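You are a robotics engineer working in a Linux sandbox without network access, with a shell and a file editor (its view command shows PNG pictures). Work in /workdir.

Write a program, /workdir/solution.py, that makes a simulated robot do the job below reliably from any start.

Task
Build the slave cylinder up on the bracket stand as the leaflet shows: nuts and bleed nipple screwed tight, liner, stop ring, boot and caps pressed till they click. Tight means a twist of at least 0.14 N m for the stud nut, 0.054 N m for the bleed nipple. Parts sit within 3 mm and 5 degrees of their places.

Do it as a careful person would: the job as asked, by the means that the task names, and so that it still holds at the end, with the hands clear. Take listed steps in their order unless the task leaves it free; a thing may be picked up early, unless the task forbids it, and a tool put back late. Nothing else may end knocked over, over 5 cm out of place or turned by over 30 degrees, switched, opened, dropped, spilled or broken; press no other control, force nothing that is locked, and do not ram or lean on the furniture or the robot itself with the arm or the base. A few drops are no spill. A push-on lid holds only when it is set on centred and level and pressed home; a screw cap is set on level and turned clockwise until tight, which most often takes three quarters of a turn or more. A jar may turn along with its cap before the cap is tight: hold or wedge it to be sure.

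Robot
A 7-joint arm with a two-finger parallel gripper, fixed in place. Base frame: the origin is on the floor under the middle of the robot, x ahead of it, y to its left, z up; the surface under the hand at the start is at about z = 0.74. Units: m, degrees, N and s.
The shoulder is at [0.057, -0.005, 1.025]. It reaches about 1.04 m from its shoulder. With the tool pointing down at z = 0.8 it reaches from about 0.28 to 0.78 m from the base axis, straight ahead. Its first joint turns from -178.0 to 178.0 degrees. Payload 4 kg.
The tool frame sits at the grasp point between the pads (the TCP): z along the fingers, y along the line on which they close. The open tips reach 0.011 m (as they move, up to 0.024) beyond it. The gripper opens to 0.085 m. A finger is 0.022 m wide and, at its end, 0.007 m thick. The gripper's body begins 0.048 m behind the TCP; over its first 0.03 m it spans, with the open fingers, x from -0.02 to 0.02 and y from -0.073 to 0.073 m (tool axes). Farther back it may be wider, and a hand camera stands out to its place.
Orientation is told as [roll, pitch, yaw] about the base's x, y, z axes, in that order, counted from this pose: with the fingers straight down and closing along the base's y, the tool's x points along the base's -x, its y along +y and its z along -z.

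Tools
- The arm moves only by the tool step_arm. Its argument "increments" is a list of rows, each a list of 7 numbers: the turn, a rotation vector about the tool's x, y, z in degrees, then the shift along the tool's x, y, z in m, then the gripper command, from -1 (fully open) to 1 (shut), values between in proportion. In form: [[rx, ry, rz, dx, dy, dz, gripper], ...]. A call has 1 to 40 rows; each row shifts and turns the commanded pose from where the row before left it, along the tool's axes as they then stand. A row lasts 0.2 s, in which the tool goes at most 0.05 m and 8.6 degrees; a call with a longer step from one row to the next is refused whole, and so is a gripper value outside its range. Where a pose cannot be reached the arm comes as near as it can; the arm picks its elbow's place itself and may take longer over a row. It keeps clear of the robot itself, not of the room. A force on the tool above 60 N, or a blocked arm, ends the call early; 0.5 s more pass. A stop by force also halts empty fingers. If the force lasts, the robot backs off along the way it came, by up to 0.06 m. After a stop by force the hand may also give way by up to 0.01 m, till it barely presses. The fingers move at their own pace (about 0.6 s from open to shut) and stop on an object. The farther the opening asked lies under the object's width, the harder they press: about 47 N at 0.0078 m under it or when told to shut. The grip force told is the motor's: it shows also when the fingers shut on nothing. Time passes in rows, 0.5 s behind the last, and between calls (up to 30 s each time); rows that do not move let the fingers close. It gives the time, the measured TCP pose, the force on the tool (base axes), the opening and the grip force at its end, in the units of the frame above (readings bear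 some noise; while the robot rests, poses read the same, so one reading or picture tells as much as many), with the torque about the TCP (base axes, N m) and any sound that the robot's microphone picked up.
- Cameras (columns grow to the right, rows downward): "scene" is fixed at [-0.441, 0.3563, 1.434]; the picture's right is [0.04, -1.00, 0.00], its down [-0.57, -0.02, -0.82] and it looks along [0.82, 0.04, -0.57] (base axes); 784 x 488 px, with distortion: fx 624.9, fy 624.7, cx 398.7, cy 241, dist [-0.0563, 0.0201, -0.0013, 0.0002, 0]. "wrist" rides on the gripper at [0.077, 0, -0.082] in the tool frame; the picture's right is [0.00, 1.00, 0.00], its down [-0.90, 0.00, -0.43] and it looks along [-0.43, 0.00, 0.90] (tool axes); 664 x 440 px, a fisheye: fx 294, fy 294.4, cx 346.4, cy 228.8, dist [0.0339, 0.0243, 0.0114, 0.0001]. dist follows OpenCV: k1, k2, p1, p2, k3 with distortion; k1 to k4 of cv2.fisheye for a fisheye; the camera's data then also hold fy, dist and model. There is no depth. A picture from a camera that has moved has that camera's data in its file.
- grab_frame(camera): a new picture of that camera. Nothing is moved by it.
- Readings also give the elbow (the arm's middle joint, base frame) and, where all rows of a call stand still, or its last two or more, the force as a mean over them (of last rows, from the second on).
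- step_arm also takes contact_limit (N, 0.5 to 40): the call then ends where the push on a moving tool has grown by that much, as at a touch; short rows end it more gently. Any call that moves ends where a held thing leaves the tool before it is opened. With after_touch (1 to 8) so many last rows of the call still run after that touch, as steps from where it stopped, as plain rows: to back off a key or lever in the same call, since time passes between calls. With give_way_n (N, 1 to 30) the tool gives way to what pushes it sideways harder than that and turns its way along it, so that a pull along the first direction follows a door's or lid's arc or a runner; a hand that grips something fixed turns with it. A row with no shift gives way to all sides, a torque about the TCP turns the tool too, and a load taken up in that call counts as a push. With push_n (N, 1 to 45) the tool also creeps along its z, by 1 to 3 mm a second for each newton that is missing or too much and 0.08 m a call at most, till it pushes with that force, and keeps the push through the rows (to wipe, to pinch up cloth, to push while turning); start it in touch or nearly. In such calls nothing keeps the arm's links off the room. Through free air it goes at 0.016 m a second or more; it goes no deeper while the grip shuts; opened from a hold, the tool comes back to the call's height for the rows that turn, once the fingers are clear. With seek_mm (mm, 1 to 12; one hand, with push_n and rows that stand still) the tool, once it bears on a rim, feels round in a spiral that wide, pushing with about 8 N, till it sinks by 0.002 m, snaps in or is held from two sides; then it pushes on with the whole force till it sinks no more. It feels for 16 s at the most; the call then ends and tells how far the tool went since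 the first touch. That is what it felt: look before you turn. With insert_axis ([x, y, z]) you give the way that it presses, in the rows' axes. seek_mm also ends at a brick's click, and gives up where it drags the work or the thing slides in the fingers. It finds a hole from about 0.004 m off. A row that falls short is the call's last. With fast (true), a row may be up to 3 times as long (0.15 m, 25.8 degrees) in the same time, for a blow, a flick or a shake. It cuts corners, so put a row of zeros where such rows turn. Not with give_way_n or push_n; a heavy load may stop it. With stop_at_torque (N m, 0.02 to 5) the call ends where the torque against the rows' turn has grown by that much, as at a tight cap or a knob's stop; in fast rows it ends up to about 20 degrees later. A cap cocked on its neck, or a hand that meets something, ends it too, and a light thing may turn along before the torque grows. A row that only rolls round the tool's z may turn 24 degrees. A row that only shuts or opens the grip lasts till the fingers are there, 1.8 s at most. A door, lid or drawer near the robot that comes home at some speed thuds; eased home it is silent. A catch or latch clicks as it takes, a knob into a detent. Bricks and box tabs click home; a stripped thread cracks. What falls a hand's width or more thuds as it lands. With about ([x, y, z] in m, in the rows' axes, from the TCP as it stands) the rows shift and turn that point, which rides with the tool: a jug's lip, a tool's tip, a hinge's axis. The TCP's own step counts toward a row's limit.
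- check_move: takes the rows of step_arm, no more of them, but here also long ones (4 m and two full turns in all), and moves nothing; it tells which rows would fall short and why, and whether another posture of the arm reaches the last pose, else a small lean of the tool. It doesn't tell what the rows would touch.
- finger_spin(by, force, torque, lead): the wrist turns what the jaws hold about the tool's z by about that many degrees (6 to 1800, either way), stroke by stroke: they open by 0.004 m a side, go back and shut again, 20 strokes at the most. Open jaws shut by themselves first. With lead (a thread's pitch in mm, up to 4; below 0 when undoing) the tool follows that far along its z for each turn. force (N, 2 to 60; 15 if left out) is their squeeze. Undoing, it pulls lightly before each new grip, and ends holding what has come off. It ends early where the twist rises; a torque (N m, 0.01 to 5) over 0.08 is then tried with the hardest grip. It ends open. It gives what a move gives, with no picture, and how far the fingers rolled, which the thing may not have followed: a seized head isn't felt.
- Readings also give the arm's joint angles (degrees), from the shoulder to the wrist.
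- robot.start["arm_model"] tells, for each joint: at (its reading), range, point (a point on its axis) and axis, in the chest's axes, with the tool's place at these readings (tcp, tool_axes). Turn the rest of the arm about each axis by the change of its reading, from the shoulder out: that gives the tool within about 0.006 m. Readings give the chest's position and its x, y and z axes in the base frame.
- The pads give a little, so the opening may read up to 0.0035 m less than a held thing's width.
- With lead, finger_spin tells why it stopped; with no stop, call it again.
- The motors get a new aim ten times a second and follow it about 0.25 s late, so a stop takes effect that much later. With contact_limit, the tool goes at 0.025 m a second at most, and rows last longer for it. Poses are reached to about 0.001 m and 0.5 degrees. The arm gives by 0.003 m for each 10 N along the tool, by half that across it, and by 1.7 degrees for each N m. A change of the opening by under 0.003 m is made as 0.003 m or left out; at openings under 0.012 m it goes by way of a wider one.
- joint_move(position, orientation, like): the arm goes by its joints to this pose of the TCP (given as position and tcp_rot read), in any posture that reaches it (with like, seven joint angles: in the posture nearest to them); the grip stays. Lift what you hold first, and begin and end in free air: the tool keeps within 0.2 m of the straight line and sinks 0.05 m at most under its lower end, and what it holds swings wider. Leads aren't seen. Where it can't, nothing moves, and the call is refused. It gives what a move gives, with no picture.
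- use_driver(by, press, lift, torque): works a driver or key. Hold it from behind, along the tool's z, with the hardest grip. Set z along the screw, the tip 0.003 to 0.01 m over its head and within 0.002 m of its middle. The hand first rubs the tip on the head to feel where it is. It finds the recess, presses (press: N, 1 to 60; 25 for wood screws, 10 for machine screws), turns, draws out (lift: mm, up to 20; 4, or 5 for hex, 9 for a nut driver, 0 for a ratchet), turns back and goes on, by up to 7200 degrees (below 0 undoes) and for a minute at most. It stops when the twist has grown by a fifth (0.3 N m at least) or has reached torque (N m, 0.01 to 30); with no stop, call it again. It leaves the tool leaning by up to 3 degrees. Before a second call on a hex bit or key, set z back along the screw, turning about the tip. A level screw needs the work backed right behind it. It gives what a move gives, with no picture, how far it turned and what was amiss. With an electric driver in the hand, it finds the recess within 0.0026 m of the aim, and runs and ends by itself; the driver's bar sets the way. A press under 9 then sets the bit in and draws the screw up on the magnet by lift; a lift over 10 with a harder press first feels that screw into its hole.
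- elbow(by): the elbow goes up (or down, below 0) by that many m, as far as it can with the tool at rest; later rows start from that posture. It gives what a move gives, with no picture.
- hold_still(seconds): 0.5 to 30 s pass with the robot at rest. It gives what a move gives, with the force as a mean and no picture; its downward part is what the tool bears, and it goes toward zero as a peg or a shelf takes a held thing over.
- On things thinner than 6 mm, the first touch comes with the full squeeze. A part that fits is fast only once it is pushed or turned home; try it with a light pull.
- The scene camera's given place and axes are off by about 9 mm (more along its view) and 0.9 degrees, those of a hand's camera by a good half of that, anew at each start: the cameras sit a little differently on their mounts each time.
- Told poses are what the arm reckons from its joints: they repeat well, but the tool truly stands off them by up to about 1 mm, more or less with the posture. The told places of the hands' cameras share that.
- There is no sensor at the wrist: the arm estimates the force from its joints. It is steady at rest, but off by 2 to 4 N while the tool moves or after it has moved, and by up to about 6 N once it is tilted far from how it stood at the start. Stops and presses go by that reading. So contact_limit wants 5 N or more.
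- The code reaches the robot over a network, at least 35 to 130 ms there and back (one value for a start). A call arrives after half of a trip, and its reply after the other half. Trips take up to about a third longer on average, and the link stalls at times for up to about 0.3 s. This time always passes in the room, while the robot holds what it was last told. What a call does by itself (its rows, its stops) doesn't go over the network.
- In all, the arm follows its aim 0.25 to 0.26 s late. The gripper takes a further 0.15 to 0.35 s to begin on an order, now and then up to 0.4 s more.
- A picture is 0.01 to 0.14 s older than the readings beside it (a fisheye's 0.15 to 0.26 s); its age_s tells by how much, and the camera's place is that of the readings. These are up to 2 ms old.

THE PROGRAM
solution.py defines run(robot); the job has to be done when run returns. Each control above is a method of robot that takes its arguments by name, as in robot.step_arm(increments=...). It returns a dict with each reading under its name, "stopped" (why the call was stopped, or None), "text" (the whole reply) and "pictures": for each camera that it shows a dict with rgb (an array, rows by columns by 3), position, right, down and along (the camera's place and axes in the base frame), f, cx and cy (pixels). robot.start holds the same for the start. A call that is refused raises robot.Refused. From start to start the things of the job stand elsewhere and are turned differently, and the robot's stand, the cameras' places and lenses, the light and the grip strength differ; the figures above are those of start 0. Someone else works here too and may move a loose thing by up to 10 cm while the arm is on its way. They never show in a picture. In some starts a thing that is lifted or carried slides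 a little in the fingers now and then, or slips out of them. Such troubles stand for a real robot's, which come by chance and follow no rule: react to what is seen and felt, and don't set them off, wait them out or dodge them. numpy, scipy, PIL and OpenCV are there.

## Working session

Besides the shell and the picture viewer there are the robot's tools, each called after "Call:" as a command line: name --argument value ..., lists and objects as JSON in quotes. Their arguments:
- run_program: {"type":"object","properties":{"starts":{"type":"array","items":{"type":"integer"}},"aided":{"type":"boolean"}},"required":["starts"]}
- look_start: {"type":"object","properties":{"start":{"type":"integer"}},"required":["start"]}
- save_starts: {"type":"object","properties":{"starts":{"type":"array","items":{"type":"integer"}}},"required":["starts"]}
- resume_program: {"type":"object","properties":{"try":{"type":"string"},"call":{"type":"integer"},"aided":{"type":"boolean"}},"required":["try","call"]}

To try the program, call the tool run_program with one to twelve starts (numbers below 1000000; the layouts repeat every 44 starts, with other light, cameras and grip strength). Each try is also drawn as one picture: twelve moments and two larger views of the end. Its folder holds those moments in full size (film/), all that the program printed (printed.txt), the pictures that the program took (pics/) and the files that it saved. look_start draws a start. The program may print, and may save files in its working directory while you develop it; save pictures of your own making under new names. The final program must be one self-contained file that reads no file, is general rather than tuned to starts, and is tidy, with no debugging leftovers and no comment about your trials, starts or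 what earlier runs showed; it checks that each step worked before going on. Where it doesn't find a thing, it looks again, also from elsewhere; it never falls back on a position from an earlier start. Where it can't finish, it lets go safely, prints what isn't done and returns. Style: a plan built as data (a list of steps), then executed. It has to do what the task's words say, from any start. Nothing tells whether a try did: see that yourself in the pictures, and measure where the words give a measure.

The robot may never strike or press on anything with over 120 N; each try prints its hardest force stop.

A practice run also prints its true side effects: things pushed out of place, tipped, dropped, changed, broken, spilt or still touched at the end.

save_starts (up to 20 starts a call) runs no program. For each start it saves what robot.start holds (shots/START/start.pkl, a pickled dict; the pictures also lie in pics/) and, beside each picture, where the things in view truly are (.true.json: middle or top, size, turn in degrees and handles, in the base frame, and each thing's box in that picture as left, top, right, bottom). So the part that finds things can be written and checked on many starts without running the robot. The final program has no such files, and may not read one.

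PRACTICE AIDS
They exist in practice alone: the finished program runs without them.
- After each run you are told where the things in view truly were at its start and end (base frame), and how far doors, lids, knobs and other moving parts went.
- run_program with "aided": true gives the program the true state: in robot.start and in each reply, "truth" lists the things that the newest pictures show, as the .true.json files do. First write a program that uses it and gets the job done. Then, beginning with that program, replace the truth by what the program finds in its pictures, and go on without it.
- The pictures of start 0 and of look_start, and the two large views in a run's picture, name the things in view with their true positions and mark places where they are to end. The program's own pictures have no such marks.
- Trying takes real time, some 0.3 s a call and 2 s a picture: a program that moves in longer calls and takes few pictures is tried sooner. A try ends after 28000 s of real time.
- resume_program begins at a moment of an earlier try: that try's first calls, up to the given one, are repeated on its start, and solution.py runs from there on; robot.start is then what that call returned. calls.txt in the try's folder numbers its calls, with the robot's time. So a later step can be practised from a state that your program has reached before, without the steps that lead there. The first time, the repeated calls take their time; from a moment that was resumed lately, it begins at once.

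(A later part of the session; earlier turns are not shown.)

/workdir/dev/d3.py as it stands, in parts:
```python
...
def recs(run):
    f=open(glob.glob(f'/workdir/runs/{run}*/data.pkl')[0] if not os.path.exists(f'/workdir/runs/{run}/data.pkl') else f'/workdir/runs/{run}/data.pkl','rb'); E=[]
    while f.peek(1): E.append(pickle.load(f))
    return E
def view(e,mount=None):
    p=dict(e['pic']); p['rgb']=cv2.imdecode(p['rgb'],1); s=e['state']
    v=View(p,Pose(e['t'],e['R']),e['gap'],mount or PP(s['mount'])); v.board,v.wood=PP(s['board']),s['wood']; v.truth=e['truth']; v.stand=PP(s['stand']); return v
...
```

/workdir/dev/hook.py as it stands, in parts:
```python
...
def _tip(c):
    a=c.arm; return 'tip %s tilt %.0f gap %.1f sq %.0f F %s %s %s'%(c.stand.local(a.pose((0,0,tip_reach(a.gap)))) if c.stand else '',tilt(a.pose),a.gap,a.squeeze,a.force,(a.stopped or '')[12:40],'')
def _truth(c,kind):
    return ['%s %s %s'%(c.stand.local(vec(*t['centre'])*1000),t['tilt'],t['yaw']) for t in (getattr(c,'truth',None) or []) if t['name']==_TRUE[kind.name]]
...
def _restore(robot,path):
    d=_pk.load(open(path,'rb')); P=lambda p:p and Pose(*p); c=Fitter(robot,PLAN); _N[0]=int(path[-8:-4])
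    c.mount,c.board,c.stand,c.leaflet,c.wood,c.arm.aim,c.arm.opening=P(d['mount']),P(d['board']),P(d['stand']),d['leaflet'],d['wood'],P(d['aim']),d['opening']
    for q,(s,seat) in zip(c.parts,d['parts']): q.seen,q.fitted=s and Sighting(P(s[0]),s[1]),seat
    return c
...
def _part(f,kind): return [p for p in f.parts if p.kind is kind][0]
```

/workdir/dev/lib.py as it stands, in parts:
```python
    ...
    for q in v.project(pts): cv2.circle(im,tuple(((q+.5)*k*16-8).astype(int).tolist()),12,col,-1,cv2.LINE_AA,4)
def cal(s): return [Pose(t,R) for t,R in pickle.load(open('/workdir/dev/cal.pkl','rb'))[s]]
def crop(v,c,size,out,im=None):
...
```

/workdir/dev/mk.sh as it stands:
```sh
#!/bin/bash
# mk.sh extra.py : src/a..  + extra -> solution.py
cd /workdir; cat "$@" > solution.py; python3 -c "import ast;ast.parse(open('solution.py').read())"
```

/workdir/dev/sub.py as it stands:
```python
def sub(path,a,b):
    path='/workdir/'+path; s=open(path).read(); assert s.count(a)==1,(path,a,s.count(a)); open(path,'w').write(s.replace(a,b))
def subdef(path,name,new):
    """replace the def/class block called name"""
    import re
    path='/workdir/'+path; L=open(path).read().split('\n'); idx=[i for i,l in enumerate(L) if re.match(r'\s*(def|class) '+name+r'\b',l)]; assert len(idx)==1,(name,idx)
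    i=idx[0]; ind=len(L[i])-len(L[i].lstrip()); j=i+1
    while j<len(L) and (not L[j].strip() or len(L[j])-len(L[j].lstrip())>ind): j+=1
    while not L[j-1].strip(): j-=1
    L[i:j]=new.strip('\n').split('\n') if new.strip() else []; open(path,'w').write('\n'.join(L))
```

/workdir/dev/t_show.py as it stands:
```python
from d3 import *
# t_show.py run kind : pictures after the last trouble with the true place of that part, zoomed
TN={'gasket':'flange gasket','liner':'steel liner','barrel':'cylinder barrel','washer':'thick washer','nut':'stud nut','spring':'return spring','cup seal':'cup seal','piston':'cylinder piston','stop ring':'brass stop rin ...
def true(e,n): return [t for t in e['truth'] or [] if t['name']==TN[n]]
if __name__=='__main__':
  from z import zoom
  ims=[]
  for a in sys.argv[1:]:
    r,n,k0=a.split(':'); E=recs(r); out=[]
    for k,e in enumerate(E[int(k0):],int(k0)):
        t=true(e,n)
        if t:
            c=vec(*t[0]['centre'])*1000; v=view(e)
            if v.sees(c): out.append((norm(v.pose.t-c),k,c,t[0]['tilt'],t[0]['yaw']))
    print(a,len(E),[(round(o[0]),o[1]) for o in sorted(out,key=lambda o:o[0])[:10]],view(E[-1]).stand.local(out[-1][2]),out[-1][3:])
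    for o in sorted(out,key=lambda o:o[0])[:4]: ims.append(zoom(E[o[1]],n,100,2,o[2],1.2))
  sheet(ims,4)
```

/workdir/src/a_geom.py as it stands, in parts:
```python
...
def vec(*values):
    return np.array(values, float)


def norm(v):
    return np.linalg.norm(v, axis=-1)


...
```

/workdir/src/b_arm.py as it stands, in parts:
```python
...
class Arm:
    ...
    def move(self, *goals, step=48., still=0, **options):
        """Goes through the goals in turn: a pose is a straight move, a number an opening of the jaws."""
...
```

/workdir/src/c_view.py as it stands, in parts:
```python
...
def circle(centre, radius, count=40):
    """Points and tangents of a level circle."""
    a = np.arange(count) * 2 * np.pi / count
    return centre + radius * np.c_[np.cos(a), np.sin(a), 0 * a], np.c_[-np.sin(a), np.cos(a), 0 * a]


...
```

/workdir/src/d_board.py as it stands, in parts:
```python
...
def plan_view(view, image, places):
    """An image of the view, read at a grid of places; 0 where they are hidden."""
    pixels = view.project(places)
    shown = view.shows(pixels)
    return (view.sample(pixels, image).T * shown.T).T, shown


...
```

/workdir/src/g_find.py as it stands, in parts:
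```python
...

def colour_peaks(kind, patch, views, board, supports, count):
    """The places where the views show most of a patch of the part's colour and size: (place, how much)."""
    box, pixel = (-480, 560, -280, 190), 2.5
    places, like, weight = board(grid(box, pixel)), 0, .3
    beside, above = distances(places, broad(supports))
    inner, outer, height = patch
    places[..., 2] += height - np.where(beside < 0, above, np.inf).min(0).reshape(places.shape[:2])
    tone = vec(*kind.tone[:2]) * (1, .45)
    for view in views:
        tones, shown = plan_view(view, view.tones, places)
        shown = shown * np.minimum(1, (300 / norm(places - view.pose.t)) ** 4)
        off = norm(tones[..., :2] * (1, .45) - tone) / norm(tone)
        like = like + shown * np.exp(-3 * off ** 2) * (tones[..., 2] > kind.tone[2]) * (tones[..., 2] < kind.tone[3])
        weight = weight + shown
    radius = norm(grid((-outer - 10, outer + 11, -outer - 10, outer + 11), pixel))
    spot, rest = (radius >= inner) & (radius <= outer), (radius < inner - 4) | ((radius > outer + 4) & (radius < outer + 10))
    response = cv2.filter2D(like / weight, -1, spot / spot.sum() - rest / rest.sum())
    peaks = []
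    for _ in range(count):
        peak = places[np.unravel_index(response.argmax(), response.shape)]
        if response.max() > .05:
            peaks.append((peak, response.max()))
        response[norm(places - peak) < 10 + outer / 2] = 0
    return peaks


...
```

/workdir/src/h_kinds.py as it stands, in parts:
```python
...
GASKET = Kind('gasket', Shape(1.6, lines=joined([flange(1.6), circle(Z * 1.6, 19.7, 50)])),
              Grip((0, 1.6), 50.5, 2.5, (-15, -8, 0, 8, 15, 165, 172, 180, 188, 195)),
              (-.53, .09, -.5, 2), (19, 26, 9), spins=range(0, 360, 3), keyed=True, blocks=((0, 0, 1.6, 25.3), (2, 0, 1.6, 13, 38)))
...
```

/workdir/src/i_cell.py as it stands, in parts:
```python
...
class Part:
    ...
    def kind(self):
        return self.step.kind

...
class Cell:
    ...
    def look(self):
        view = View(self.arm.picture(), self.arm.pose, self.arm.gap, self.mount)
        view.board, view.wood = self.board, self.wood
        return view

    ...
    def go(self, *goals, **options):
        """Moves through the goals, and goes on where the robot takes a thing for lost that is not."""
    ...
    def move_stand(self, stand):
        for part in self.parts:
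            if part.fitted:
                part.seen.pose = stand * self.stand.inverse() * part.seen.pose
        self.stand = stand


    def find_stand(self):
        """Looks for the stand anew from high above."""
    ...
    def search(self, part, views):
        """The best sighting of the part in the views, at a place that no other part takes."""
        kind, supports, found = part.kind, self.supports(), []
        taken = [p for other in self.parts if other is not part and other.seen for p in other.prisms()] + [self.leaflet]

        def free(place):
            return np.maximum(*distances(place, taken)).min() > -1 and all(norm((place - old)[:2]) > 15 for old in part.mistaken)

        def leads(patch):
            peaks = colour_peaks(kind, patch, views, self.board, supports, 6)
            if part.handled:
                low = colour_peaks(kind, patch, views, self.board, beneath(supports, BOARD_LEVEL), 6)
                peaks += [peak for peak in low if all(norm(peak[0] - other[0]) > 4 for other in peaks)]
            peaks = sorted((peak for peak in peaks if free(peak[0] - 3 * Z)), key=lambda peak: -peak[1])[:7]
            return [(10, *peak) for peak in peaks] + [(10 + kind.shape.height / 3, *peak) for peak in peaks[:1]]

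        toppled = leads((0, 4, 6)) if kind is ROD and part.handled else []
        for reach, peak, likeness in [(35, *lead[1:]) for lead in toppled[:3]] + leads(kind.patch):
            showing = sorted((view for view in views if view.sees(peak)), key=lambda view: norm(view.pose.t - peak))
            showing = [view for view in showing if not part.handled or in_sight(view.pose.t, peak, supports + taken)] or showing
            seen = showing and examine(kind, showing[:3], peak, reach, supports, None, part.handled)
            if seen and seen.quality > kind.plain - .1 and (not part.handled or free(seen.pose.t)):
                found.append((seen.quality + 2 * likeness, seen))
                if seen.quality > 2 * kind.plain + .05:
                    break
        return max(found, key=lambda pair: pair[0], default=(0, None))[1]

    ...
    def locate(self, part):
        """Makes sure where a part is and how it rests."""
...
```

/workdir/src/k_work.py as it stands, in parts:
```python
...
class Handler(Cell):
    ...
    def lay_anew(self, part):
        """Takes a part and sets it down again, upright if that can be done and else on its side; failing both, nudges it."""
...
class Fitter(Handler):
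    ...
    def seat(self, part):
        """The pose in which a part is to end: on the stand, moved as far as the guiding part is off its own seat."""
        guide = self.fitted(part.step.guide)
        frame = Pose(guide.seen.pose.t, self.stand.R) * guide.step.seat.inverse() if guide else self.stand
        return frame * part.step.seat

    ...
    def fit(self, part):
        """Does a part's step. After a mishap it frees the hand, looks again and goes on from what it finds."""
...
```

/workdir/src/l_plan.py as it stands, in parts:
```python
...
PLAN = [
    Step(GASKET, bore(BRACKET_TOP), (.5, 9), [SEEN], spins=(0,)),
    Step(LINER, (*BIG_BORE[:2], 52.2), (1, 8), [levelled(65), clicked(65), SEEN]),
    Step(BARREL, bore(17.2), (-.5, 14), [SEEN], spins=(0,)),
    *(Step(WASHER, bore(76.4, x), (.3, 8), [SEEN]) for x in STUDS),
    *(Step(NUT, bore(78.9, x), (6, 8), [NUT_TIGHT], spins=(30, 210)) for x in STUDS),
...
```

```bash
cd /workdir; dev/G 057_start46 "." 30 0 190
```

```text
31 inspect gasket False standing [87.2 -4.2 69.] tilt 0 q 0.24 lead 26 err [8.6 7. -0.5] 0 p2
41 find gasket None standing [86.8 7. 68.5] tilt 0 q 0.70 lead 202 err [1. -1.3 -0.] 0 p5
47 inspect gasket True standing [86.4 7.1 69.3] tilt 0 q 0.57 lead 95 err [1.2 -1.7 -0.8] 0 p7
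47 grasp_for gasket skew0 cost 1.2 tilt 0->0 open 62 drop 2.6 p7
51 lower short 0.0 tip [87.1 6.9 69.3] tilt 0 gap 62.3 sq 0 F [-1.1 0.4 -1.4] p8
52 TROUBLE take gasket the gasket is not gripped | tip [87. 7.2 68.4] tilt 0 gap 48.4 sq 1 F [0.3 -0.6 2.5] p8 ['[88.4 6.8 68.5] 0 -61.0']
56 lower short 0.0 tip [85.8 -3.3 72.2] tilt 0 gap 72.5 sq 0 F [-1.2 -2. -0.3] p8
58 straighten gasket False p8
60 tb gasket True m 0.70 seat [0. 0. 0.] p9
60 hos gasket dz 0 q 0.13 true [9.2 4.4 -0.5] 0 p9
64 tb gasket True m 0.56 seat [0. -0. 0.] p10
64 hos gasket dz 0 q 0.17 true [9.3 4.6 -0.5] 0 p10
68 tb gasket True m 0.57 seat [0. -0. 0.] p11
68 hos gasket dz -1 q 0.09 true [9.5 5. -0.5] 0 p11
74 inspect gasket True standing [86.4 7.4 68.9] tilt 0 q 0.66 lead 137 err [1.3 -2.1 -0.4] 0 p13
74 grasp_for gasket skew0 cost 1.7 tilt 0->0 open 62 drop 1.9 p13
80 lower short 0.0 tip [86.3 7.1 70.4] tilt 0 gap 62.3 sq 0 F [-0.9 -2.3 0.5] p14
81 TROUBLE take gasket the gasket is not gripped | tip [86.3 7.3 68.1] tilt 0 gap 48.4 sq 0 F [-0.4 -2.9 1.6] p14 ['[88.7 6.8 68.5] 0 -60.0']
85 lower short 0.0 tip [85.9 -3.2 73.5] tilt 0 gap 72.5 sq 0 F [-1.4 -2.1 -0.5] p14
87 straighten gasket False p14
89 tb gasket True m 0.70 seat [-0. -0. 0.] p15
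89 hos gasket dz 0 q 0.19 true [9.3 5.1 -0.5] 0 p15
93 tb gasket True m 0.65 seat [-0. -0. 0.] p16
93 hos gasket dz 0 q 0.11 true [9.4 4.9 -0.5] 0 p16
97 tb gasket True m 0.60 seat [0. -0. 0.] p17
97 hos gasket dz -1 q 0.10 true [9.6 5.2 -0.5] 0 p17
103 inspect gasket True standing [86.5 7.1 68.7] tilt 0 q 0.67 lead 126 err [1.5 -1.6 -0.2] 0 p19
103 grasp_for gasket skew0 cost 1.7 tilt 0->0 open 62 drop 1.9 p19
109 lower short 0.0 tip [85.6 7.9 69.5] tilt 0 gap 62.3 sq 0 F [-1.1 -2.7 -1.4] p20
110 TROUBLE take gasket the gasket is not gripped | tip [85.3 8.1 68.2] tilt 0 gap 48.4 sq 0 F [-0.3 -2.9 0.5] p20 ['[88.7 7. 68.5] 0 -59.0']
114 lower short 0.0 tip [85.7 -4.2 73.4] tilt 0 gap 72.5 sq 0 F [-1.3 -2.1 -0.7] p20
```

```bash
cd /workdir; sed -n 98,104p runs/057_start46/calls.txt; cat > exp/gask2.py <<'E'
def run(robot):
    c=_restore(robot,'/workdir/runs/052_start46/state0021.pkl'); arm=c.arm; arm.aim=arm.pose; arm.opening=arm.gap
    tool=arm.pose
    def tr(): c.look(); return _truth(c,GASKET)
    for d in (1,2,3,4.5):
        c.go(56, tool+Z*-d,still=1); print(d,'open',_tip(c))
        c.go(48,still=1); print(d,'shut',_tip(c),tr())
        if arm.squeeze>1.5:
            arm.move(tool+Z*10,step=2,contact_limit=12); print('up',_tip(c),tr())
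            arm.move(tool+Z*35,step=4,contact_limit=12); print('up',_tip(c),tr()); break
        c.go(62,tool)
E
dev/mk.sh src/*.py dev/hook.py exp/gask2.py
```

```text
98 302.3 s step_arm
99 302.4 s grab_frame
100 303.3 s step_arm
101 306.0 s step_arm
102 307.6 s step_arm
103 308.7 s step_arm
104 309.7 s step_arm
```

Call:
resume_program --try "057_start46" --call 101 --aided true

```text
start 46: the program ran to its end; ended at 327 s after 19 calls; force stops 0; side effects: none; picture: runs/058_start46/film.png
truly, at the start (base frame, m): flange gasket middle [0.199, 0.769, 0.761], turned -45.0 degrees; cylinder barrel middle [0.205, 0.606, 0.793], turned -45.0 degrees; thick washer middle [0.12, 0.707, 0.761], turned -45.0 degrees; thick washer middle [0.156, 0.672, 0.761], turned -45.0 degrees; return spring middle [0.53, 0.389, 0.769], turned 60.0 degrees; cup seal middle [0.588, 0.333, 0.757], turned -65.0 degrees; cylinder piston middle [0.634, 0.181, 0.765], turned 103.0 degrees; clutch rod middle [0.672, 0.311, 0.789], turned -45.0 degrees; steel liner middle [0.279, 0.682, 0.76], turned -45.0 degrees; stud nut middle [0.081, 0.668, 0.763], turned -45.0 degrees; stud nut middle [0.117, 0.633, 0.763], turned -45.0 degrees; brass stop ring middle [0.704, 0.287, 0.756], turned -14.0 degrees; bleed nipple middle [0.525, 0.293, 0.758], turned -156.0 degrees; red dust cap middle [0.515, 0.165, 0.758], turned -25.0 degrees; rubber boot middle [0.657, 0.363, 0.77], turned 149.0 degrees; blue rod tip middle [0.727, 0.223, 0.748], turned 46.0 degrees
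truly, at the end (base frame, m): flange gasket middle [0.456, 0.471, 0.821], turned -59.0 degrees; cylinder barrel middle [0.205, 0.606, 0.793], turned -45.0 degrees; thick washer middle [0.12, 0.707, 0.761], turned -45.0 degrees; thick washer middle [0.156, 0.672, 0.761], turned -45.0 degrees; return spring middle [0.53, 0.389, 0.769], turned 60.0 degrees; cup seal middle [0.588, 0.333, 0.757], turned -65.0 degrees; cylinder piston middle [0.634, 0.181, 0.765], turned 103.0 degrees; clutch rod middle [0.672, 0.311, 0.789], turned -45.0 degrees; steel liner middle [0.279, 0.682, 0.76], turned -45.0 degrees; stud nut middle [0.081, 0.668, 0.763], turned -45.0 degrees; stud nut middle [0.117, 0.633, 0.763], turned -45.0 degrees; brass stop ring middle [0.704, 0.287, 0.756], turned -14.0 degrees; bleed nipple middle [0.525, 0.293, 0.758], turned -156.0 degrees; red dust cap middle [0.515, 0.165, 0.758], turned -25.0 degrees; rubber boot middle [0.657, 0.363, 0.77], turned 149.0 degrees; blue rod tip middle [0.727, 0.223, 0.748], turned 46.0 degrees
1 open tip [86.8  7.2 67.6] tilt 0 gap 56.4 sq 0 F [-1.6  0.  -0.4]  
1 shut tip [86.7  7.4 68.1] tilt 0 gap 48.4 sq 0 F [-2.8  1.   3. ]   ['[88.4  5.4 70.5] 8 -59.0']
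2 open tip [86.7  7.4 67.6] tilt 0 gap 56.7 sq 1 F [-0.5 -1.1  1.7]  
2 shut tip [86.7  7.8 67.6] tilt 0 gap 48.4 sq 0 F [-0.4 -1.8  4.1]   ['[88.4  5.4 74.5] 17 -58.0']
3 open tip [87.   7.4 67.5] tilt 0 gap 56.4 sq 1 F [-0.9 -2.   2.6]  
3 shut tip [86.6  8.2 67.6] tilt 0 gap 48.7 sq 1 F [-1.6 -2.5  5.6]   ['[89.1  6.1 74.5] 17 -58.0']
4.5 open tip [86.9  8.1 67.7] tilt 0 gap 57.3 sq 1 F [-2.2 -1.8  4.5]  
4.5 shut tip [86.7  8.5 67.3] tilt 0 gap 48.7 sq 2 F [-2.4 -2.4  7.9]   ['[90.5  7.5 70.5] 6 -61.0']
up tip [87.2  7.5 76.6] tilt 0 gap 48.0 sq 0 F [ 1.  -4.   0.5]   ['[89.8  5.3 68.5] 0 -59.0']
up tip [ 87.1   6.9 101.7] tilt 0 gap 48.0 sq 0 F [ 0.  -0.6 -1.1]   ['[89.8  5.3 68.5] 0 -59.0']
```

```bash
cd /workdir; cat > exp/gask.py <<'E'
def run(robot):
    c=_restore(robot,'/workdir/runs/052_start46/state0021.pkl')
    part=_part(c,GASKET)
    try: c.fit(part)
    except Trouble as e: print('Stopped',e)
E
cat > exp/gask3.py <<'E'
def run(robot):
    c=_restore(robot,'/workdir/runs/052_start46/state0021.pkl')
    part=_part(c,GASKET)
    try:
        c.locate(part); c.lay_anew(part); c.fit(part)
    except Trouble as e: print('Stopped',e)
E
dev/mk.sh src/*.py dev/hook.py exp/gask.py
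```

```text
(no output)
```

Call:
resume_program --try "052_start46" --call 21 --aided true

```text
start 46: the program ran to its end; ended at 85 s after 23 calls; force stops 0; side effects: none; picture: runs/059_start46/film.png
truly, at the start (base frame, m): flange gasket middle [0.199, 0.769, 0.761], turned -45.0 degrees; cylinder barrel middle [0.205, 0.606, 0.793], turned -45.0 degrees; thick washer middle [0.12, 0.707, 0.761], turned -45.0 degrees; thick washer middle [0.156, 0.672, 0.761], turned -45.0 degrees; return spring middle [0.53, 0.389, 0.769], turned 60.0 degrees; cup seal middle [0.588, 0.333, 0.757], turned -65.0 degrees; cylinder piston middle [0.634, 0.181, 0.765], turned 103.0 degrees; clutch rod middle [0.672, 0.311, 0.789], turned -45.0 degrees; steel liner middle [0.279, 0.682, 0.76], turned -45.0 degrees; stud nut middle [0.081, 0.668, 0.763], turned -45.0 degrees; stud nut middle [0.117, 0.633, 0.763], turned -45.0 degrees; brass stop ring middle [0.704, 0.287, 0.756], turned -14.0 degrees; bleed nipple middle [0.525, 0.293, 0.758], turned -156.0 degrees; red dust cap middle [0.515, 0.165, 0.758], turned -25.0 degrees; rubber boot middle [0.657, 0.363, 0.77], turned 149.0 degrees; blue rod tip middle [0.727, 0.223, 0.748], turned 46.0 degrees
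truly, at the end (base frame, m): flange gasket middle [0.449, 0.466, 0.821], turned -45.0 degrees; cylinder barrel middle [0.205, 0.606, 0.793], turned -45.0 degrees; thick washer middle [0.12, 0.707, 0.761], turned -45.0 degrees; thick washer middle [0.156, 0.672, 0.761], turned -45.0 degrees; return spring middle [0.53, 0.389, 0.769], turned 60.0 degrees; cup seal middle [0.588, 0.333, 0.757], turned -65.0 degrees; cylinder piston middle [0.634, 0.181, 0.765], turned 103.0 degrees; clutch rod middle [0.672, 0.311, 0.789], turned -45.0 degrees; steel liner middle [0.279, 0.682, 0.76], turned -45.0 degrees; stud nut middle [0.081, 0.668, 0.763], turned -45.0 degrees; stud nut middle [0.117, 0.633, 0.763], turned -45.0 degrees; brass stop ring middle [0.704, 0.287, 0.756], turned -14.0 degrees; bleed nipple middle [0.525, 0.293, 0.758], turned -156.0 degrees; red dust cap middle [0.515, 0.165, 0.758], turned -25.0 degrees; rubber boot middle [0.657, 0.363, 0.77], turned 149.0 degrees; blue rod tip middle [0.727, 0.223, 0.748], turned 46.0 degrees
```

```bash
cd /workdir; dev/G 059_start46 "." 14 0 190; dev/mk.sh src/*.py dev/hook.py exp/gask3.py
```

```text
24 inspect gasket True standing [-305.1 35.7 8.5] tilt 0 q 1.01 lead 83 err [1.3 -2.2 -0.] 0 p0
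24 grasp_for gasket skew0 cost 2.8 tilt 20->20 open 62 drop 7.5 p0
30 lower short 0.0 tip [-304.7 35.1 6.1] tilt 20 gap 62.3 sq 0 F [-0.7 -3.4 0.3] p1
36 tb gasket True m 0.70 seat [0. -0. 0.] INHAND [-0.8 1.4 -1.1] tilt 0/0 p2
38 lower short 0.0 tip [84.5 -2.3 73.3] tilt 20 gap 49.6 sq 34 F [-0.2 -4.5 1.8] p2
38 work_in short 0.5 of 2.7 tip [84.5 -2.3 73.3] tilt 20 gap 49.6 sq 34 F [-0.2 -4.5 1.8] p2
40 set_in gasket tip [83.7 -2.5 93.3] tilt 20 gap 56.4 sq 0 F [-0.3 -2.2 -0.3] p2
44 tb gasket True m 0.55 seat [0. -0. 0.] p3
44 hos gasket dz -1 q 0.60 true [2. -1.3 -0.5] 0 p3
```

Call:
resume_program --try "052_start46" --call 21 --aided true

```text
start 46: the program ran to its end; ended at 166 s after 62 calls; force stops 0; side effects: none; picture: runs/060_start46/film.png
truly, at the start (base frame, m): flange gasket middle [0.199, 0.769, 0.761], turned -45.0 degrees; cylinder barrel middle [0.205, 0.606, 0.793], turned -45.0 degrees; thick washer middle [0.12, 0.707, 0.761], turned -45.0 degrees; thick washer middle [0.156, 0.672, 0.761], turned -45.0 degrees; return spring middle [0.53, 0.389, 0.769], turned 60.0 degrees; cup seal middle [0.588, 0.333, 0.757], turned -65.0 degrees; cylinder piston middle [0.634, 0.181, 0.765], turned 103.0 degrees; clutch rod middle [0.672, 0.311, 0.789], turned -45.0 degrees; steel liner middle [0.279, 0.682, 0.76], turned -45.0 degrees; stud nut middle [0.081, 0.668, 0.763], turned -45.0 degrees; stud nut middle [0.117, 0.633, 0.763], turned -45.0 degrees; brass stop ring middle [0.704, 0.287, 0.756], turned -14.0 degrees; bleed nipple middle [0.525, 0.293, 0.758], turned -156.0 degrees; red dust cap middle [0.515, 0.165, 0.758], turned -25.0 degrees; rubber boot middle [0.657, 0.363, 0.77], turned 149.0 degrees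; blue rod tip middle [0.727, 0.223, 0.748], turned 46.0 degrees
truly, at the end (base frame, m): flange gasket middle [0.247, 0.432, 0.753], turned -169.0 degrees; cylinder barrel middle [0.205, 0.606, 0.793], turned -45.0 degrees; thick washer middle [0.12, 0.707, 0.761], turned -45.0 degrees; thick washer middle [0.156, 0.672, 0.761], turned -45.0 degrees; return spring middle [0.53, 0.389, 0.769], turned 60.0 degrees; cup seal middle [0.588, 0.333, 0.757], turned -65.0 degrees; cylinder piston middle [0.634, 0.181, 0.765], turned 103.0 degrees; steel liner middle [0.279, 0.682, 0.76], turned -45.0 degrees; stud nut middle [0.081, 0.668, 0.763], turned -45.0 degrees; stud nut middle [0.117, 0.633, 0.763], turned -45.0 degrees; brass stop ring middle [0.704, 0.287, 0.756], turned -14.0 degrees; bleed nipple middle [0.525, 0.293, 0.758], turned -156.0 degrees; red dust cap middle [0.515, 0.165, 0.758], turned -25.0 degrees; rubber boot middle [0.657, 0.363, 0.77], turned 149.0 degrees; blue rod tip middle [0.727, 0.223, 0.748], turned 46.0 degrees; bracket stand middle [0.408, 0.507, 0.797], turned -45.0 degrees
Mishap: the gasket is not gripped.
Mishap: the gasket is not gripped.
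Mishap: the gasket slipped out.
```

```bash
cd /workdir; dev/G 060_start46 "." 24 0 190
```

```text
24 inspect gasket True standing [-305.7 35.3 8.5] tilt 0 q 1.02 lead 89 err [2. -2.4 -0.] 0 p0
24 grasp_for gasket skew0 cost 3.6 tilt 20->20 open 62 drop 5.8 p0
30 lower short 0.0 tip [-306.8 36.3 9.3] tilt 20 gap 62.3 sq 0 F [0.2 -3. -0.8] p1
36 lower short 0.0 tip [-26.9 -166.6 5.8] tilt 20 gap 49.6 sq 20 F [-0.1 -3.5 1.1] p1
42 inspect gasket True standing [-30.5 -169.2 0.8] tilt 0 q 1.08 lead 112 err [-1.6 -0.2 -0.3] 0 p2
42 grasp_for gasket skew0 cost 1.7 tilt 0->0 open 62 drop 1.9 p2
46 lower short 0.0 tip [-31. -168.9 2.3] tilt 0 gap 62.9 sq 0 F [-0.8 -1.9 0.5] p3
47 TROUBLE take gasket the gasket is not gripped | tip [-30.6 -168.6 0.5] tilt 0 gap 48.0 sq 1 F [-1.4 -1.9 3.5] p3 ['[-31.4 -170.5 0.5] 0 -168.0']
51 inspect gasket True standing [-30.4 -168.9 0.8] tilt 0 q 1.08 lead 106 err [-1.9 -0.5 -0.3] 0 p4
51 grasp_for gasket skew0 cost 1.7 tilt 0->0 open 62 drop 1.9 p4
55 lower short 0.0 tip [-30.2 -169.2 0.6] tilt 0 gap 62.9 sq 0 F [-0.8 -0.6 -0.1] p5
56 TROUBLE take gasket the gasket is not gripped | tip [-30.3 -168.6 0.5] tilt 0 gap 48.4 sq 1 F [0.5 -1.7 4.8] p5 ['[-31.4 -170.5 0.5] 0 -168.0']
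60 inspect gasket True standing [-30.8 -168.5 0.8] tilt 0 q 1.08 lead 105 err [-0.9 -1. -0.3] 0 p6
60 grasp_for gasket skew0 cost 1.7 tilt 0->0 open 62 drop 1.9 p6
64 lower short 0.0 tip [-30.2 -169.4 -0.2] tilt 0 gap 63.2 sq 0 F [-0.2 -2.2 1.8] p7
69 TROUBLE set_in gasket the gasket slipped out | tip [85.4 -3.6 109.2] tilt 0 gap 48.0 sq 0 F [-0.1 -2.3 -0.8] p7 ['[-30.7 -169.8 0.5] 0 -169.0']
73 lower short 0.0 tip [86.3 -3.4 74.3] tilt 0 gap 73.2 sq 0 F [-1.1 -1.6 0.7] p7
75 straighten gasket False p7
77 tb gasket True m 0.78 seat [0. -0. 0.] p8
77 hos gasket dz 1 q 0.23 true [-199.8 -35.6 -68.5] 0 p8
81 tb gasket True m 0.68 seat [-0. -0. 0.] p9
81 hos gasket dz 0 q 0.36 true [-200.1 -35.4 -68.5] 0 p9
83 tb gasket True m 0.67 seat [0. -0. 0.] p10
83 hos gasket dz 0 q 0.45 true [-200.4 -35.2 -68.5] 0 p10
```

```bash
cd /workdir; grep -h -E "TROUBLE (take|set_in|set_down|lay_anew|bring)" runs/0[45]*/log.txt | grep -E "left the tool|slipped out|has slid" | sed -E 's/^ *[0-9]+ +[0-9]+ TROUBLE [a-z_]+ //; s/ (a move|the) .*(left the tool|slipped out|has slid).*/ \2/' | sort | uniq -c | sort -rn; ls -d runs/0[45]* | wc -l; grep -h "height_over_seat gasket" runs/04[45]*/log.txt runs/05[02]*/log.txt | grep -v -E "true \[ ?(9|8)\." | awk '{print $8}' | sort -n | tr '\n' ' '
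```

```text
      9 cup seal left the tool
      3 rod has slid
      3 bleed nipple has slid
      2 nut left the tool
      2 liner left the tool
      2 boot left the tool
      2 barrel left the tool
      1 washer has slid
      1 stop ring left the tool
      1 red cap left the tool
      1 gasket left the tool
      1 cup seal has slid
67
0.17 0.18 0.46 0.48 0.50 0.51 0.52 0.53 0.54 0.55 0.55 0.56 0.56 0.56 0.57 0.57 0.58 0.59 0.60 0.60 0.60 0.60 0.61 0.61 0.61 0.61 0.61 0.61 0.63 0.63 0.63 0.64 0.66 0.66 0.66 0.67 0.67 0.68 0.68 0.68 0.69 0.70 0.71 0.71 0.72 0.74 0.77 0.80 
```

```bash
cd /workdir; grep -l -E "TROUBLE [a-z_]+ gasket .*left the tool" runs/0*/log.txt; grep -h -A3 -E "TROUBLE [a-z_]+ gasket .*left the tool" runs/0*/log.txt | cut -c1-260; grep -E "height_over_seat gasket" runs/04[45]*/log.txt runs/05[02]*/log.txt | grep -E "q 0.1[78]" | cut -c1-150;  grep -E "TROUBLE (take|set_in|set_down|lay_anew|bring)" runs/04[45]*/log.txt runs/05[02]*/log.txt | grep -E "left the tool|slipped out" | sed -E 's/log.txt: *[0-9]+ +[0-9]+ TROUBLE//; s/a move was.*\|//' | cut -c1-170
```

```text
runs/045_start22/log.txt
  33     77 TROUBLE set_in gasket a move was stopped: the held thing left the tool; the commanded pose is now the measured one | tip [ 74.7   3.7 125.1] tilt 10 gap 48.4 sq 0 F [ 1.4 -0.1  0.9] ng left the tool; the comman  pic 8 ['[-304.1   35.     9.1] 0 -45
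  35     79 free_hand  tip [ 74.1   3.2 130.8] tilt 10 gap 54.2 sq 0 F [1.1 0.3 1.1]   cpu 0 pic 8
  37     84 lower  short 0.0 tip [84.3 -3.5 73.7] tilt 0 gap 72.5 sq 0 F [-0.1  0.1  0.3]   cpu 0 pic 8
  39     88 straighten gasket False cpu 0 pic 8
runs/045_start22/log.txt:  41     90 height_over_seat gasket dz 0 q 0.17 true [-2.2 31.6  7.7] 36 cpu 0 pic 9
runs/045_start22/log.txt:  43     91 height_over_seat gasket dz 1 q 0.18 true [-2.3 31.2  7.4] 36 cpu 0 pic 10
runs/044_start0/ set_in red cap  tip [128.8 -58.8 149.6] tilt 61 gap 8.8 sq 0 F [-1.3 -3.5 -2.3] ng left the tool; the comman  pic 64 ['[ 439.4 -155.1   -4.5] 88 -139.0']
runs/044_start38/ set_in liner  tip [-25.2  -2.6 128.4] tilt 0 gap 66.3 sq 0 F [-0.8  1.2 -1.5] ng left the tool; the comman  pic 12 ['[-185.4   30.9    7.7] 0 -90.0']
runs/044_start9/ take cup seal  tip [349.6 -60.    2.5] tilt 0 gap 21.6 sq 11 F [-2.1 -0.4  0. ] ow 2: the held thing left th  pic 37 ['[350.6 -60.2   4.9] 0 25.0']
runs/044_start9/ take cup seal  tip [349.7 -61.2   2.8] tilt 0 gap 20.9 sq 9 F [-2.2 -0.6  0. ] ow 2: the held thing left th  pic 39 ['[349.9 -60.9   4.9] 0 24.0']
runs/045_start14/ take liner  tip [-184.4   29.9   30.7] tilt 0 gap 68.4 sq 0 F [ 1.2  1.2 -1.3] ow 3: the held thing left th  pic 12 ['[-183.9   30.3    7.7] 0 -90.0']
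runs/045_start14/ set_in cup seal  tip [158.1 -35.8 124.6] tilt 0 gap 18.1 sq 0 F [ 2.3  1.5 -2.6] ng left the tool; the comman  pic 44 ['[ 303.3 -168.2    4.3] 0 -55.0']
runs/045_start14/ take cup seal  tip [173.9 -46.1   4.5] tilt 0 gap 21.5 sq 12 F [ 1.3 -0.9 -0.8] ow 2: the held thing left th  pic 53 ['[174.9 -45.5   4.3] 0 -78.0']
runs/045_start2/ take boot  tip [307.2  69.5  54.2] tilt 10 gap 37.7 sq 0 F [ 0.9 -0.4 -0.3] ow 5: the held thing left th  pic 62 ['[307.7  70.4  17.8] 0 149.0']
runs/045_start22/ set_in gasket  tip [ 74.7   3.7 125.1] tilt 10 gap 48.4 sq 0 F [ 1.4 -0.1  0.9] ng left the tool; the comman  pic 8 ['[-304.1   35.     9.1] 0 -45.0']
runs/045_start38/ set_in barrel  tip [-185.7  -80.5  197.2] tilt 0 gap 27.9 sq 0 F [-0.5  1.2 -0.4] ow 3: the held thing left th  pic 16 ['[-184.   -77.1   41.3] 0 -90.0'
runs/050_start16/ set_in nut  tip [-265.2 -121.7   34.3] tilt 0 gap 4.0 sq 0 F [ 0.4  1.6 -0.6] ow 1: the held thing left th  pic 31 ['[127.1  -3.1  82.2] 0 -113.0', '[-2
runs/050_start16/ set_in cup seal  tip [192.7 -35.8 124.8] tilt 0 gap 19.2 sq 0 F [-1.5  2.2  3.5] ng left the tool; the comman  pic 39 ['[ 368.9 -164.4    5.2] 0 -51.0']
runs/050_start25/ set_in barrel  tip [-185.3  -80.3  197.8] tilt 0 gap 28.3 sq 0 F [0.4 0.4 1.2] ow 3: the held thing left th  pic 16 ['[-183.7  -77.1   41.1] 0 -45.0']
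runs/050_start25/ set_in stop ring  tip [129.1   2.4 123.8] tilt 0 gap 20.7 sq 0 F [-3.2  3.1  0.1] ng left the tool; the comman  pic 55 ['[427.2 -75.6   4.1] 0 46.0']
runs/050_start30/ set_in nut  tip [-293.5 -107.6  121.8] tilt 0 gap 3.6 sq 0 F [0.5 0.9 0.7] ng left the tool; the comman  pic 31 ['[-313.7 -122.5   10.8] 0 -45.0', '[128
runs/050_start42/ take cup seal  tip [309.6 109.6  15.4] tilt 13 gap 19.7 sq 0 F [-1.7  2.2  2.1] ow 3: the held thing left th  pic 39 ['[308.8 101.8  -0.5] 55 -154.0']
runs/052_start56/ take cup seal  tip [ 391.  -123.5   25.2] tilt 0 gap 27.2 sq 2 F [-0.6 -0.4  0.2] ow 3: the held thing left th  pic 37 ['[ 392.7 -124.     4.7] 0 -51.0'
runs/052_start83/ take boot  tip [ 348.2 -209.2    0.1] tilt 0 gap 40.8 sq 13 F [ 0.7 -0.2 -0.3] ow 2: the held thing left th  pic 67 ['[ 350.  -208.4   18.2] 0 105.0']
```

```bash
cd /workdir; cat src/a_geom.py; sed -n 60,160p src/g_find.py
```

```text
"""Builds the slave cylinder up on its bracket stand, in the order of the leaflet.

Lengths are in mm, angles in degrees, places in the robot's base frame unless said otherwise.
The job board's frame has x along the board to the right, y away from the robot and z up.
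"""
import contextlib
import functools
import itertools
import math
from dataclasses import dataclass, field, replace

import cv2
import numpy as np
from scipy.spatial.distance import cdist
from scipy.spatial.transform import Rotation

X, Y, Z = np.eye(3)


class Trouble(Exception):
    """A step did not go as it should."""


class Lost(Trouble):
    """A part was looked for everywhere in vain."""


# ---------------------------------------------------------------- geometry

def vec(*values):
    return np.array(values, float)


def norm(v):
    return np.linalg.norm(v, axis=-1)


def unit(v):
    return v / (norm(v)[..., None] + 1e-12)


def angle(a, b):
    return math.degrees(math.acos(np.clip(unit(a) @ unit(b), -1, 1)))


def wrap(degrees, period=360):
    return (degrees + period / 2) % period - period / 2


def turn(rotvec):
    """The rotation matrix of a rotation vector in degrees."""
    return cv2.Rodrigues(np.radians(np.asarray(rotvec, float)))[0]


def heading(degrees):
    return vec(math.cos(math.radians(degrees)), math.sin(math.radians(degrees)), 0)


def bearing(v):
    return math.degrees(math.atan2(v[1], v[0]))


def roll_pitch_yaw(R):
    yaw = bearing(R[:, 0])
    rest = turn(-Z * yaw) @ R
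    return [bearing((rest[1, 1], -rest[1, 2])), bearing((rest[0, 0], -rest[2, 0])), yaw]


def axes(z, x):
    """The rotation with this z axis whose x axis is nearest to x."""
    z = unit(z)
    x = unit(x - z * (x @ z))
    return np.column_stack([x, np.cross(z, x), z])


class Pose:
    """A place t and a rotation R; called on points, it takes them out of its own frame."""

    def __init__(self, t=(0, 0, 0), R=np.eye(3)):
        self.t, self.R = np.array(t, float), R
        self.x, self.y, self.z = R.T

    def __call__(self, points):
        return np.asarray(points, float) @ self.R.T + self.t

    def __mul__(self, other):
        return Pose(self(other.t), self.R @ other.R)

    def __add__(self, shift):
        return Pose(self.t + shift, self.R)

    def local(self, points):
        return (points - self.t) @ self.R

    def inverse(self):
        return Pose(-self.t @ self.R, self.R.T)

    def nudged(self, step):
        """Shifted by step[:3] and turned about its own origin by step[3:], both in outer axes."""
        return Pose(self.t + step[:3], turn(step[3:]) @ self.R)

    def turned(self, rotvec, about):
        R = turn(rotvec)
        return Pose(about + R @ (self.t - about), R @ self.R)


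            peaks.append((peak, response.max()))
        response[norm(places - peak) < 10 + outer / 2] = 0
    return peaks


def attitudes(kind, place, reach, supports):
    """The ways in which a part may rest within reach of this place: (attitude, pose)."""
    shape = kind.shape
    beside, above = (column[:, 0] for column in distances(place * (1, 1, 0), supports if shape.height < 30 else broad(supports)))
    floor = max(-above[beside < -shape.radius - 8])
    levels = {round(level, 1) for level in -above[beside < reach] if floor - .1 < level < BOARD_LEVEL + BRACKET_TOP + 1}
    ends = (0, 180) if kind.ends else (0,)
    ways = [('standing', level, tilt, 0) for level in levels for tilt in ends]
    if kind.rolls:
        ways += [('lying', level, 90, way) for level in levels for way in range(0, 180 * len(ends), 15)]
    ways += [('leaning', level, tilt, way) for level in levels for tilt in kind.rocks for way in range(0, 360, 30)]
    if ((beside < shape.radius + 8) & (-above > floor + 1)).any():
        ways += [('leaning', floor, tilt - end, way) for tilt in kind.leans for end in ends for way in range(0, 360, 24)]
    for attitude, level, tilt, way in ways:
        for spin in kind.spins if attitude == 'standing' or shape.wire else (90,):
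            R = turn(Z * way) @ turn(Y * tilt) @ turn(Z * spin)
            yield attitude, Pose((*place[:2], level - (shape.hull @ R[2]).min()), R)


def on_bracket(place):
    return -15 < place[2] - BOARD_LEVEL - BRACKET_TOP < 25


def tumbled(kind, views, place, shifts):
    """The likeliest sightings of a part that may lie at any tilt and height, as it does when it has fallen on the bracket."""
    shape = kind.shape
    step = 15 if kind.keyed else np.clip(250 / max(shape.radius, shape.height / 2), 7, 22)
    turns = [turn(heading(way) * tilt) @ turn(Z * spin)
             for tilt in np.arange(0, 46 if kind.keyed else 181 if kind.ends else 91, step) for spin in kind.spins[::2]
             for way in np.linspace(0, 360, 2 + int(360 / step * math.sin(math.radians(tilt))))[1:]]
    turns.sort(key=lambda R: -sum(rate(shape, [view], Pose(place, R), shifts)[0].max() for view in views[:2 - kind.keyed]))
    shifts = (shifts + Z * np.arange(-12, 12.1, 1.2)[:, None, None]).reshape(-1, 3)
    for R in turns[:24]:
        scores, _ = rate(shape, views, Pose(place, R), shifts)
        yield Sighting(Pose(place + shifts[scores.argmax()], R), 'leaning', scores.max())


def rests(shape, pose, supports):
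    """Whether a shape at this pose has a support under its middle and does not lie in the board or the stand."""
    hull = pose(shape.hull)
    beside, above = distances((*pose.t[:2], hull[:, 2].min()), supports)
    return ((beside < 4) & (abs(above) < 4)).any() and np.maximum(*distances(hull, broad(supports))).min() > -4


def right_way_round(kind, views, pose):
    """The evidence of the views that the part's hollow end is where this pose has it: that end shows darker than its rim."""
    score = 0
    for view, end in itertools.product(views, (-1, 1) if kind.mouth else ()):
        radius, hollow_end = kind.mouth
        rings = [circle(Z * end * kind.shape.height / 2, radius * share, 16)[0] for share in (.25, .5, .7, 1.25)]
        if end * unit(view.pose.t - pose.t) @ pose.z > .3 and view.sees(pose(vec(*rings))).mean() > .95:
            light = np.log(view.sample(view.project(pose(vec(*rings)))).clip(0).sum(2) + 20)
            score += 20 * end * hollow_end * np.clip(np.median(light[3]) - np.percentile(light[:3], 20) - .3, -.1, .5)
    return score


def refine(shape, views, attitude, pose):
    """Fits a pose to the views; with several views the fit allows for a little error in their height."""
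    pose, rise = fit_pose(views, shape.outline, pose, FREEDOM[attitude], (3, 2, 2)), 0
    if len(views) > 1 and attitude != 'leaning':
        rise = np.clip(fit_pose(views, shape.outline, pose, moves(0, 1, 2), (3, 2)).t[2] - pose.t[2], -1, 1)
        pose = fit_pose(views, shape.outline, pose + Z * rise, FREEDOM[attitude], (2, 2))
    score, count = rate(shape, views, pose)
    return Sighting(pose + -Z * max(0, rise - .3), attitude, score[0], score[0] / max(count, 25))


def examine(kind, views, place, reach, supports, expected=None, fallen=False):
    """The best of all ways in which the part may rest within reach of this place; one like the expected pose is favoured."""
    pixel = min(norm(view.pose.t - place) for view in views) / 200
    shifts, trials = grid((-reach, reach + .1, -reach, reach + .1), pixel).reshape(-1, 3), []
    supports = beneath(supports, place[2]) if fallen else supports
    for attitude, pose in attitudes(kind, place, reach, supports):
        scores, _ = rate(kind.shape, views, pose, shifts)
        trials.append(Sighting(pose + shifts[scores.argmax()], attitude, scores.max()))
    trials = [trial for trial in trials if rests(kind.shape, trial.pose, supports)]
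    if fallen and len(views) > 1 and on_bracket(place):
        trials += tumbled(kind, views, place, shifts)
    trials.sort(key=lambda trial: -trial.score)
    if not trials:
        return Sighting(Pose(place), 'standing', quality=-1)

    def alike(first, second):
        apart = angle(first.x, second.x) if kind.keyed else angle(first.z, second.z)
        return (apart if kind.ends or kind.keyed else min(apart, 180 - apart)) < 35

    others = [trial for trial in trials if not alike(trial.pose, trials[0].pose)]
    fits = [refine(kind.shape, views, trial.attitude, trial.pose) for trial in trials[:5] + others[:3]]
    for fit in fits:
        fit.score -= (3 + .08 * abs(fit.score)) * (fit.attitude == 'leaning')
        fit.score += right_way_round(kind, views, fit.pose) + 10 * bool(expected and alike(fit.pose, expected))
    best = max(fits, key=lambda fit: fit.score)
    best.quality -= .1 * (fallen and on_bracket(best.pose.t))
    best.lead = best.score - max([fit.score for fit in fits if not alike(fit.pose, best.pose)], default=-99)
    return best
```

```bash
cd /workdir; cat > /tmp/e4.py <<'E'
import sys; sys.path.insert(0,'/workdir/dev')
from sub import *
sub('src/g_find.py','''def colour_peaks(kind, patch,''','''def likeness(kind, tones):
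    """How like a part's colour these tones are, from 0 to 1."""
    redness, blueness, darkest, brightest = kind.tone
    off = norm((tones[..., :2] - (redness, blueness)) * (1, .45)) / math.hypot(redness, .45 * blueness)
    return np.exp(-3 * off ** 2) * (tones[..., 2] > darkest) * (tones[..., 2] < brightest)


def colour_peaks(kind, patch,''')
sub('src/g_find.py','''    tone = vec(*kind.tone[:2]) * (1, .45)
''','')
sub('src/g_find.py','''        off = norm(tones[..., :2] * (1, .45) - tone) / norm(tone)
        like = like + shown * np.exp(-3 * off ** 2) * (tones[..., 2] > kind.tone[2]) * (tones[..., 2] < kind.tone[3])
        weight = weight + shown
''','''        like, weight = like + shown * likeness(kind, tones), weight + shown
''')
sub('src/i_cell.py','for reach, peak, likeness in','for reach, peak, colour in')
sub('src/i_cell.py','2 * likeness, seen','2 * colour, seen')
sub('src/i_cell.py','''        self.stand = stand


    def''','''        self.stand = stand

    def''')
E
python /tmp/e4.py; cd dev; cat lib.py; cat > t_g.py <<'E'
from t_show import *
import glob
for r in sorted(glob.glob('/workdir/runs/05[029]_start*')+glob.glob('/workdir/runs/04[45]_start*')+glob.glob('/workdir/runs/060_start*')):
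    r=r.split('/')[-1]
    try: E=recs(r)
    except Exception: continue
    o=[]
    for k,e in enumerate(E[:16]):
        if e['name']=='height_over_seat gasket':
            v=view(e); seat=v.stand*PLAN[0].seat
            tones,shown=plan_view(v,v.tones,circle(seat.t,22.5)[0][None])
            o.append('%.2f'%likeness(GASKET,tones)[shown].mean())
    print(r,*o,end='; ')
E
python t_g.py
```

```text
import glob,pickle,json,sys,time,os
exec(''.join(open(f).read() for f in sorted(glob.glob('/workdir/src/*.py'))))
from mont import mont
np.set_printoptions(suppress=True,linewidth=200,precision=2)
def truth0(s):
    th={}
    for c in('scene','wrist'):
        for t in json.load(open(f'/workdir/shots/{s%44}/pics/000_{c}.true.json'))['things']: th[(t['name'],tuple(t.get('centre',[])))]=t
    return list(th.values())
def true_board(s):
    g=[t for t in truth0(s) if 'gasket' in t['name']][0]; R=turn(Z*g['yaw']); o=vec(*g['centre'])*1000-R@vec(-303,35,0)
    o=R@(np.round(R.T@o/50)*50); return Pose((o[0],o[1],752),R)
def blocks_on(v,im,blocks,proj):
    for b in blocks:
        for i,j in itertools.combinations(range(8),2):
            if bin(i^j).count('1')==1:
                q=proj(v.tool(np.linspace(b[i],b[j],8))); cv2.polylines(im,[(q*16).astype(np.int32)],False,(255,0,255),1,cv2.LINE_AA,4)
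CAM=Pose((77,0,-82),np.array([[0,1,0],[-.9023,0,-.4311],[-.4311,0,.9023]]).T)
def load(d):
    """views of a dataset run: list of (name, picture, tool, gap, truth)"""
    out=[]
    if os.path.exists(d+'/data.pkl'):
        f=open(d+'/data.pkl','rb'); E=[]
        while f.peek(1):
            e=pickle.load(f); E+=e if isinstance(e,list) else [e]
        for e in E:
            p=dict(e['pic']); p['rgb']=cv2.imdecode(p['rgb'],1); out.append((e['name'],p,Pose(e['t'],e['R']),e['gap'],e.get('truth')))
        return out
    for f in sorted(glob.glob(d+'/pics/*_wrist.json'))[1:]:
        j=json.load(open(f)); j['rgb']=cv2.imread(f[:-4]+'png')[...,::-1]
        v=View(j,Pose(),85,Pose()); out.append((f[-14:-11],j,v.told*CAM.inverse(),85.,None))
    return out
def draw(v,im,pts,col=(255,0,255),k=1):
    for q in v.project(pts): cv2.circle(im,tuple(((q+.5)*k*16-8).astype(int).tolist()),12,col,-1,cv2.LINE_AA,4)
def cal(s): return [Pose(t,R) for t,R in pickle.load(open('/workdir/dev/cal.pkl','rb'))[s]]
def crop(v,c,size,out,im=None):
    """pinhole-like crop about point c, size mm wide"""
    q=v.project(c); r=size/2/norm(c-v.pose.t)*v.focal[0]; k=out/(2*r)
    M=np.array([[k,0,out/2-k*q[0]],[0,k,out/2-k*q[1]]])
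    return cv2.warpAffine(v.rgb if im is None else im,M,(out,out),flags=cv2.INTER_CUBIC).clip(0,255).astype(np.uint8),(lambda P:v.project(P)*k+M[:,2])
def dots(im,q,col=(255,0,255),r=1):
    for p in q: cv2.circle(im,tuple((p*16).astype(int).tolist()),int(r*16),col,-1,cv2.LINE_AA,4)
def load3(names,d='/workdir/runs/009_start3'):
    out=[]
    for n in names:
        e=pickle.load(open(f'{d}/{n}.pkl','rb')); out.append((n,e['pic'],Pose(e['p']*1000,e['R']),e['o']['finger_gap']*1000,None))
    return out
def draw_prisms(im,pr,prisms,foot=752,col=(255,0,255)):
    for x,y,top,c,s,r,a,b,sl in prisms:
        if a>600 or b>600: continue
        A=np.arange(0,361,10); P=np.array([heading(k)*r+vec(a*np.sign(math.cos(math.radians(k+1))),b*np.sign(math.sin(math.radians(k+1))),0) for k in A])
        P=np.vstack([np.linspace(p,q,8) for p,q in zip(P,np.roll(P,-1,0))])
        z=np.minimum(top,740+sl*(P[:,1]+b)) if sl else top
        W=P@np.array([[c,s,0],[-s,c,0],[0,0,1]])+(x,y,0); W[:,2]=z
        cv2.polylines(im,[(pr(W)*16).astype(np.int32)],False,col,1,cv2.LINE_AA,4)
TRUE={'gasket':'flange gasket','liner':'steel liner','barrel':'cylinder barrel','washer':'thick washer','nut':'stud nut','spring':'return spring','cup seal':'cup seal','piston':'cylinder piston','stop ring':'brass stop ring','bleed nipple':'bleed nipple','red cap':'red dust cap','rod':'clutch rod','boot':'rubber boot','blue tip':'blue rod tip'}
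def survey_views(s,d=None):
    m,b,st=cal(s); D=load(d or f'/workdir/runs/019_start{s}'); n=8 if s==32 else 7
    V=[View(p,t,g,m) for _,p,t,g,_ in D[n-7:n]]; w=wood_colour(V,b)
    def mk(e):
        v=View(e[1],e[2],e[3],m); v.board,v.wood=b,w; return v
    for v in V: v.board,v.wood=b,w
    return V,b,st,D[n:],mk
044_start0 0.98; 044_start12 0.99; 044_start13 0.99; 044_start15 0.99; 044_start17 0.99; 044_start2 0.99; 044_start22 0.99; 044_start26 0.97; 044_start38 0.99; 044_start7 0.98; 044_start8 0.99; 044_start9 0.99; 045_start0 0.99; 045_start11 0.99; 045_start13 0.99; 045_start14 0.99; 045_start15 0.99; 045_start2 0.99; 045_start22 0.45 0.45; 045_start31 1.00; 045_start38 0.98; 045_start5 0.99; 045_start7 0.98; 045_start8 0.99; 050_start16 0.98; 050_start18 0.99; 050_start19 0.99; 050_start21 0.98; 050_start23 0.98; 050_start25 0.98; 050_start29 0.99; 050_start30 0.98; 050_start34 0.99; 050_start35 0.99; 050_start41 0.99; 050_start42 0.98; 052_start44 0.98; 052_start46 0.45 0.42 0.43 0.42 0.44 0.41; 052_start51 0.98; 052_start56 0.99; 052_start61 1.00; 052_start66 0.98; 052_start70 0.99; 052_start75 0.99; 052_start76 0.99; 052_start77 0.99; 052_start80 0.99; 052_start83 0.99; 059_start46 0.99; 060_start46 0.17 0.19 0.18; 
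```

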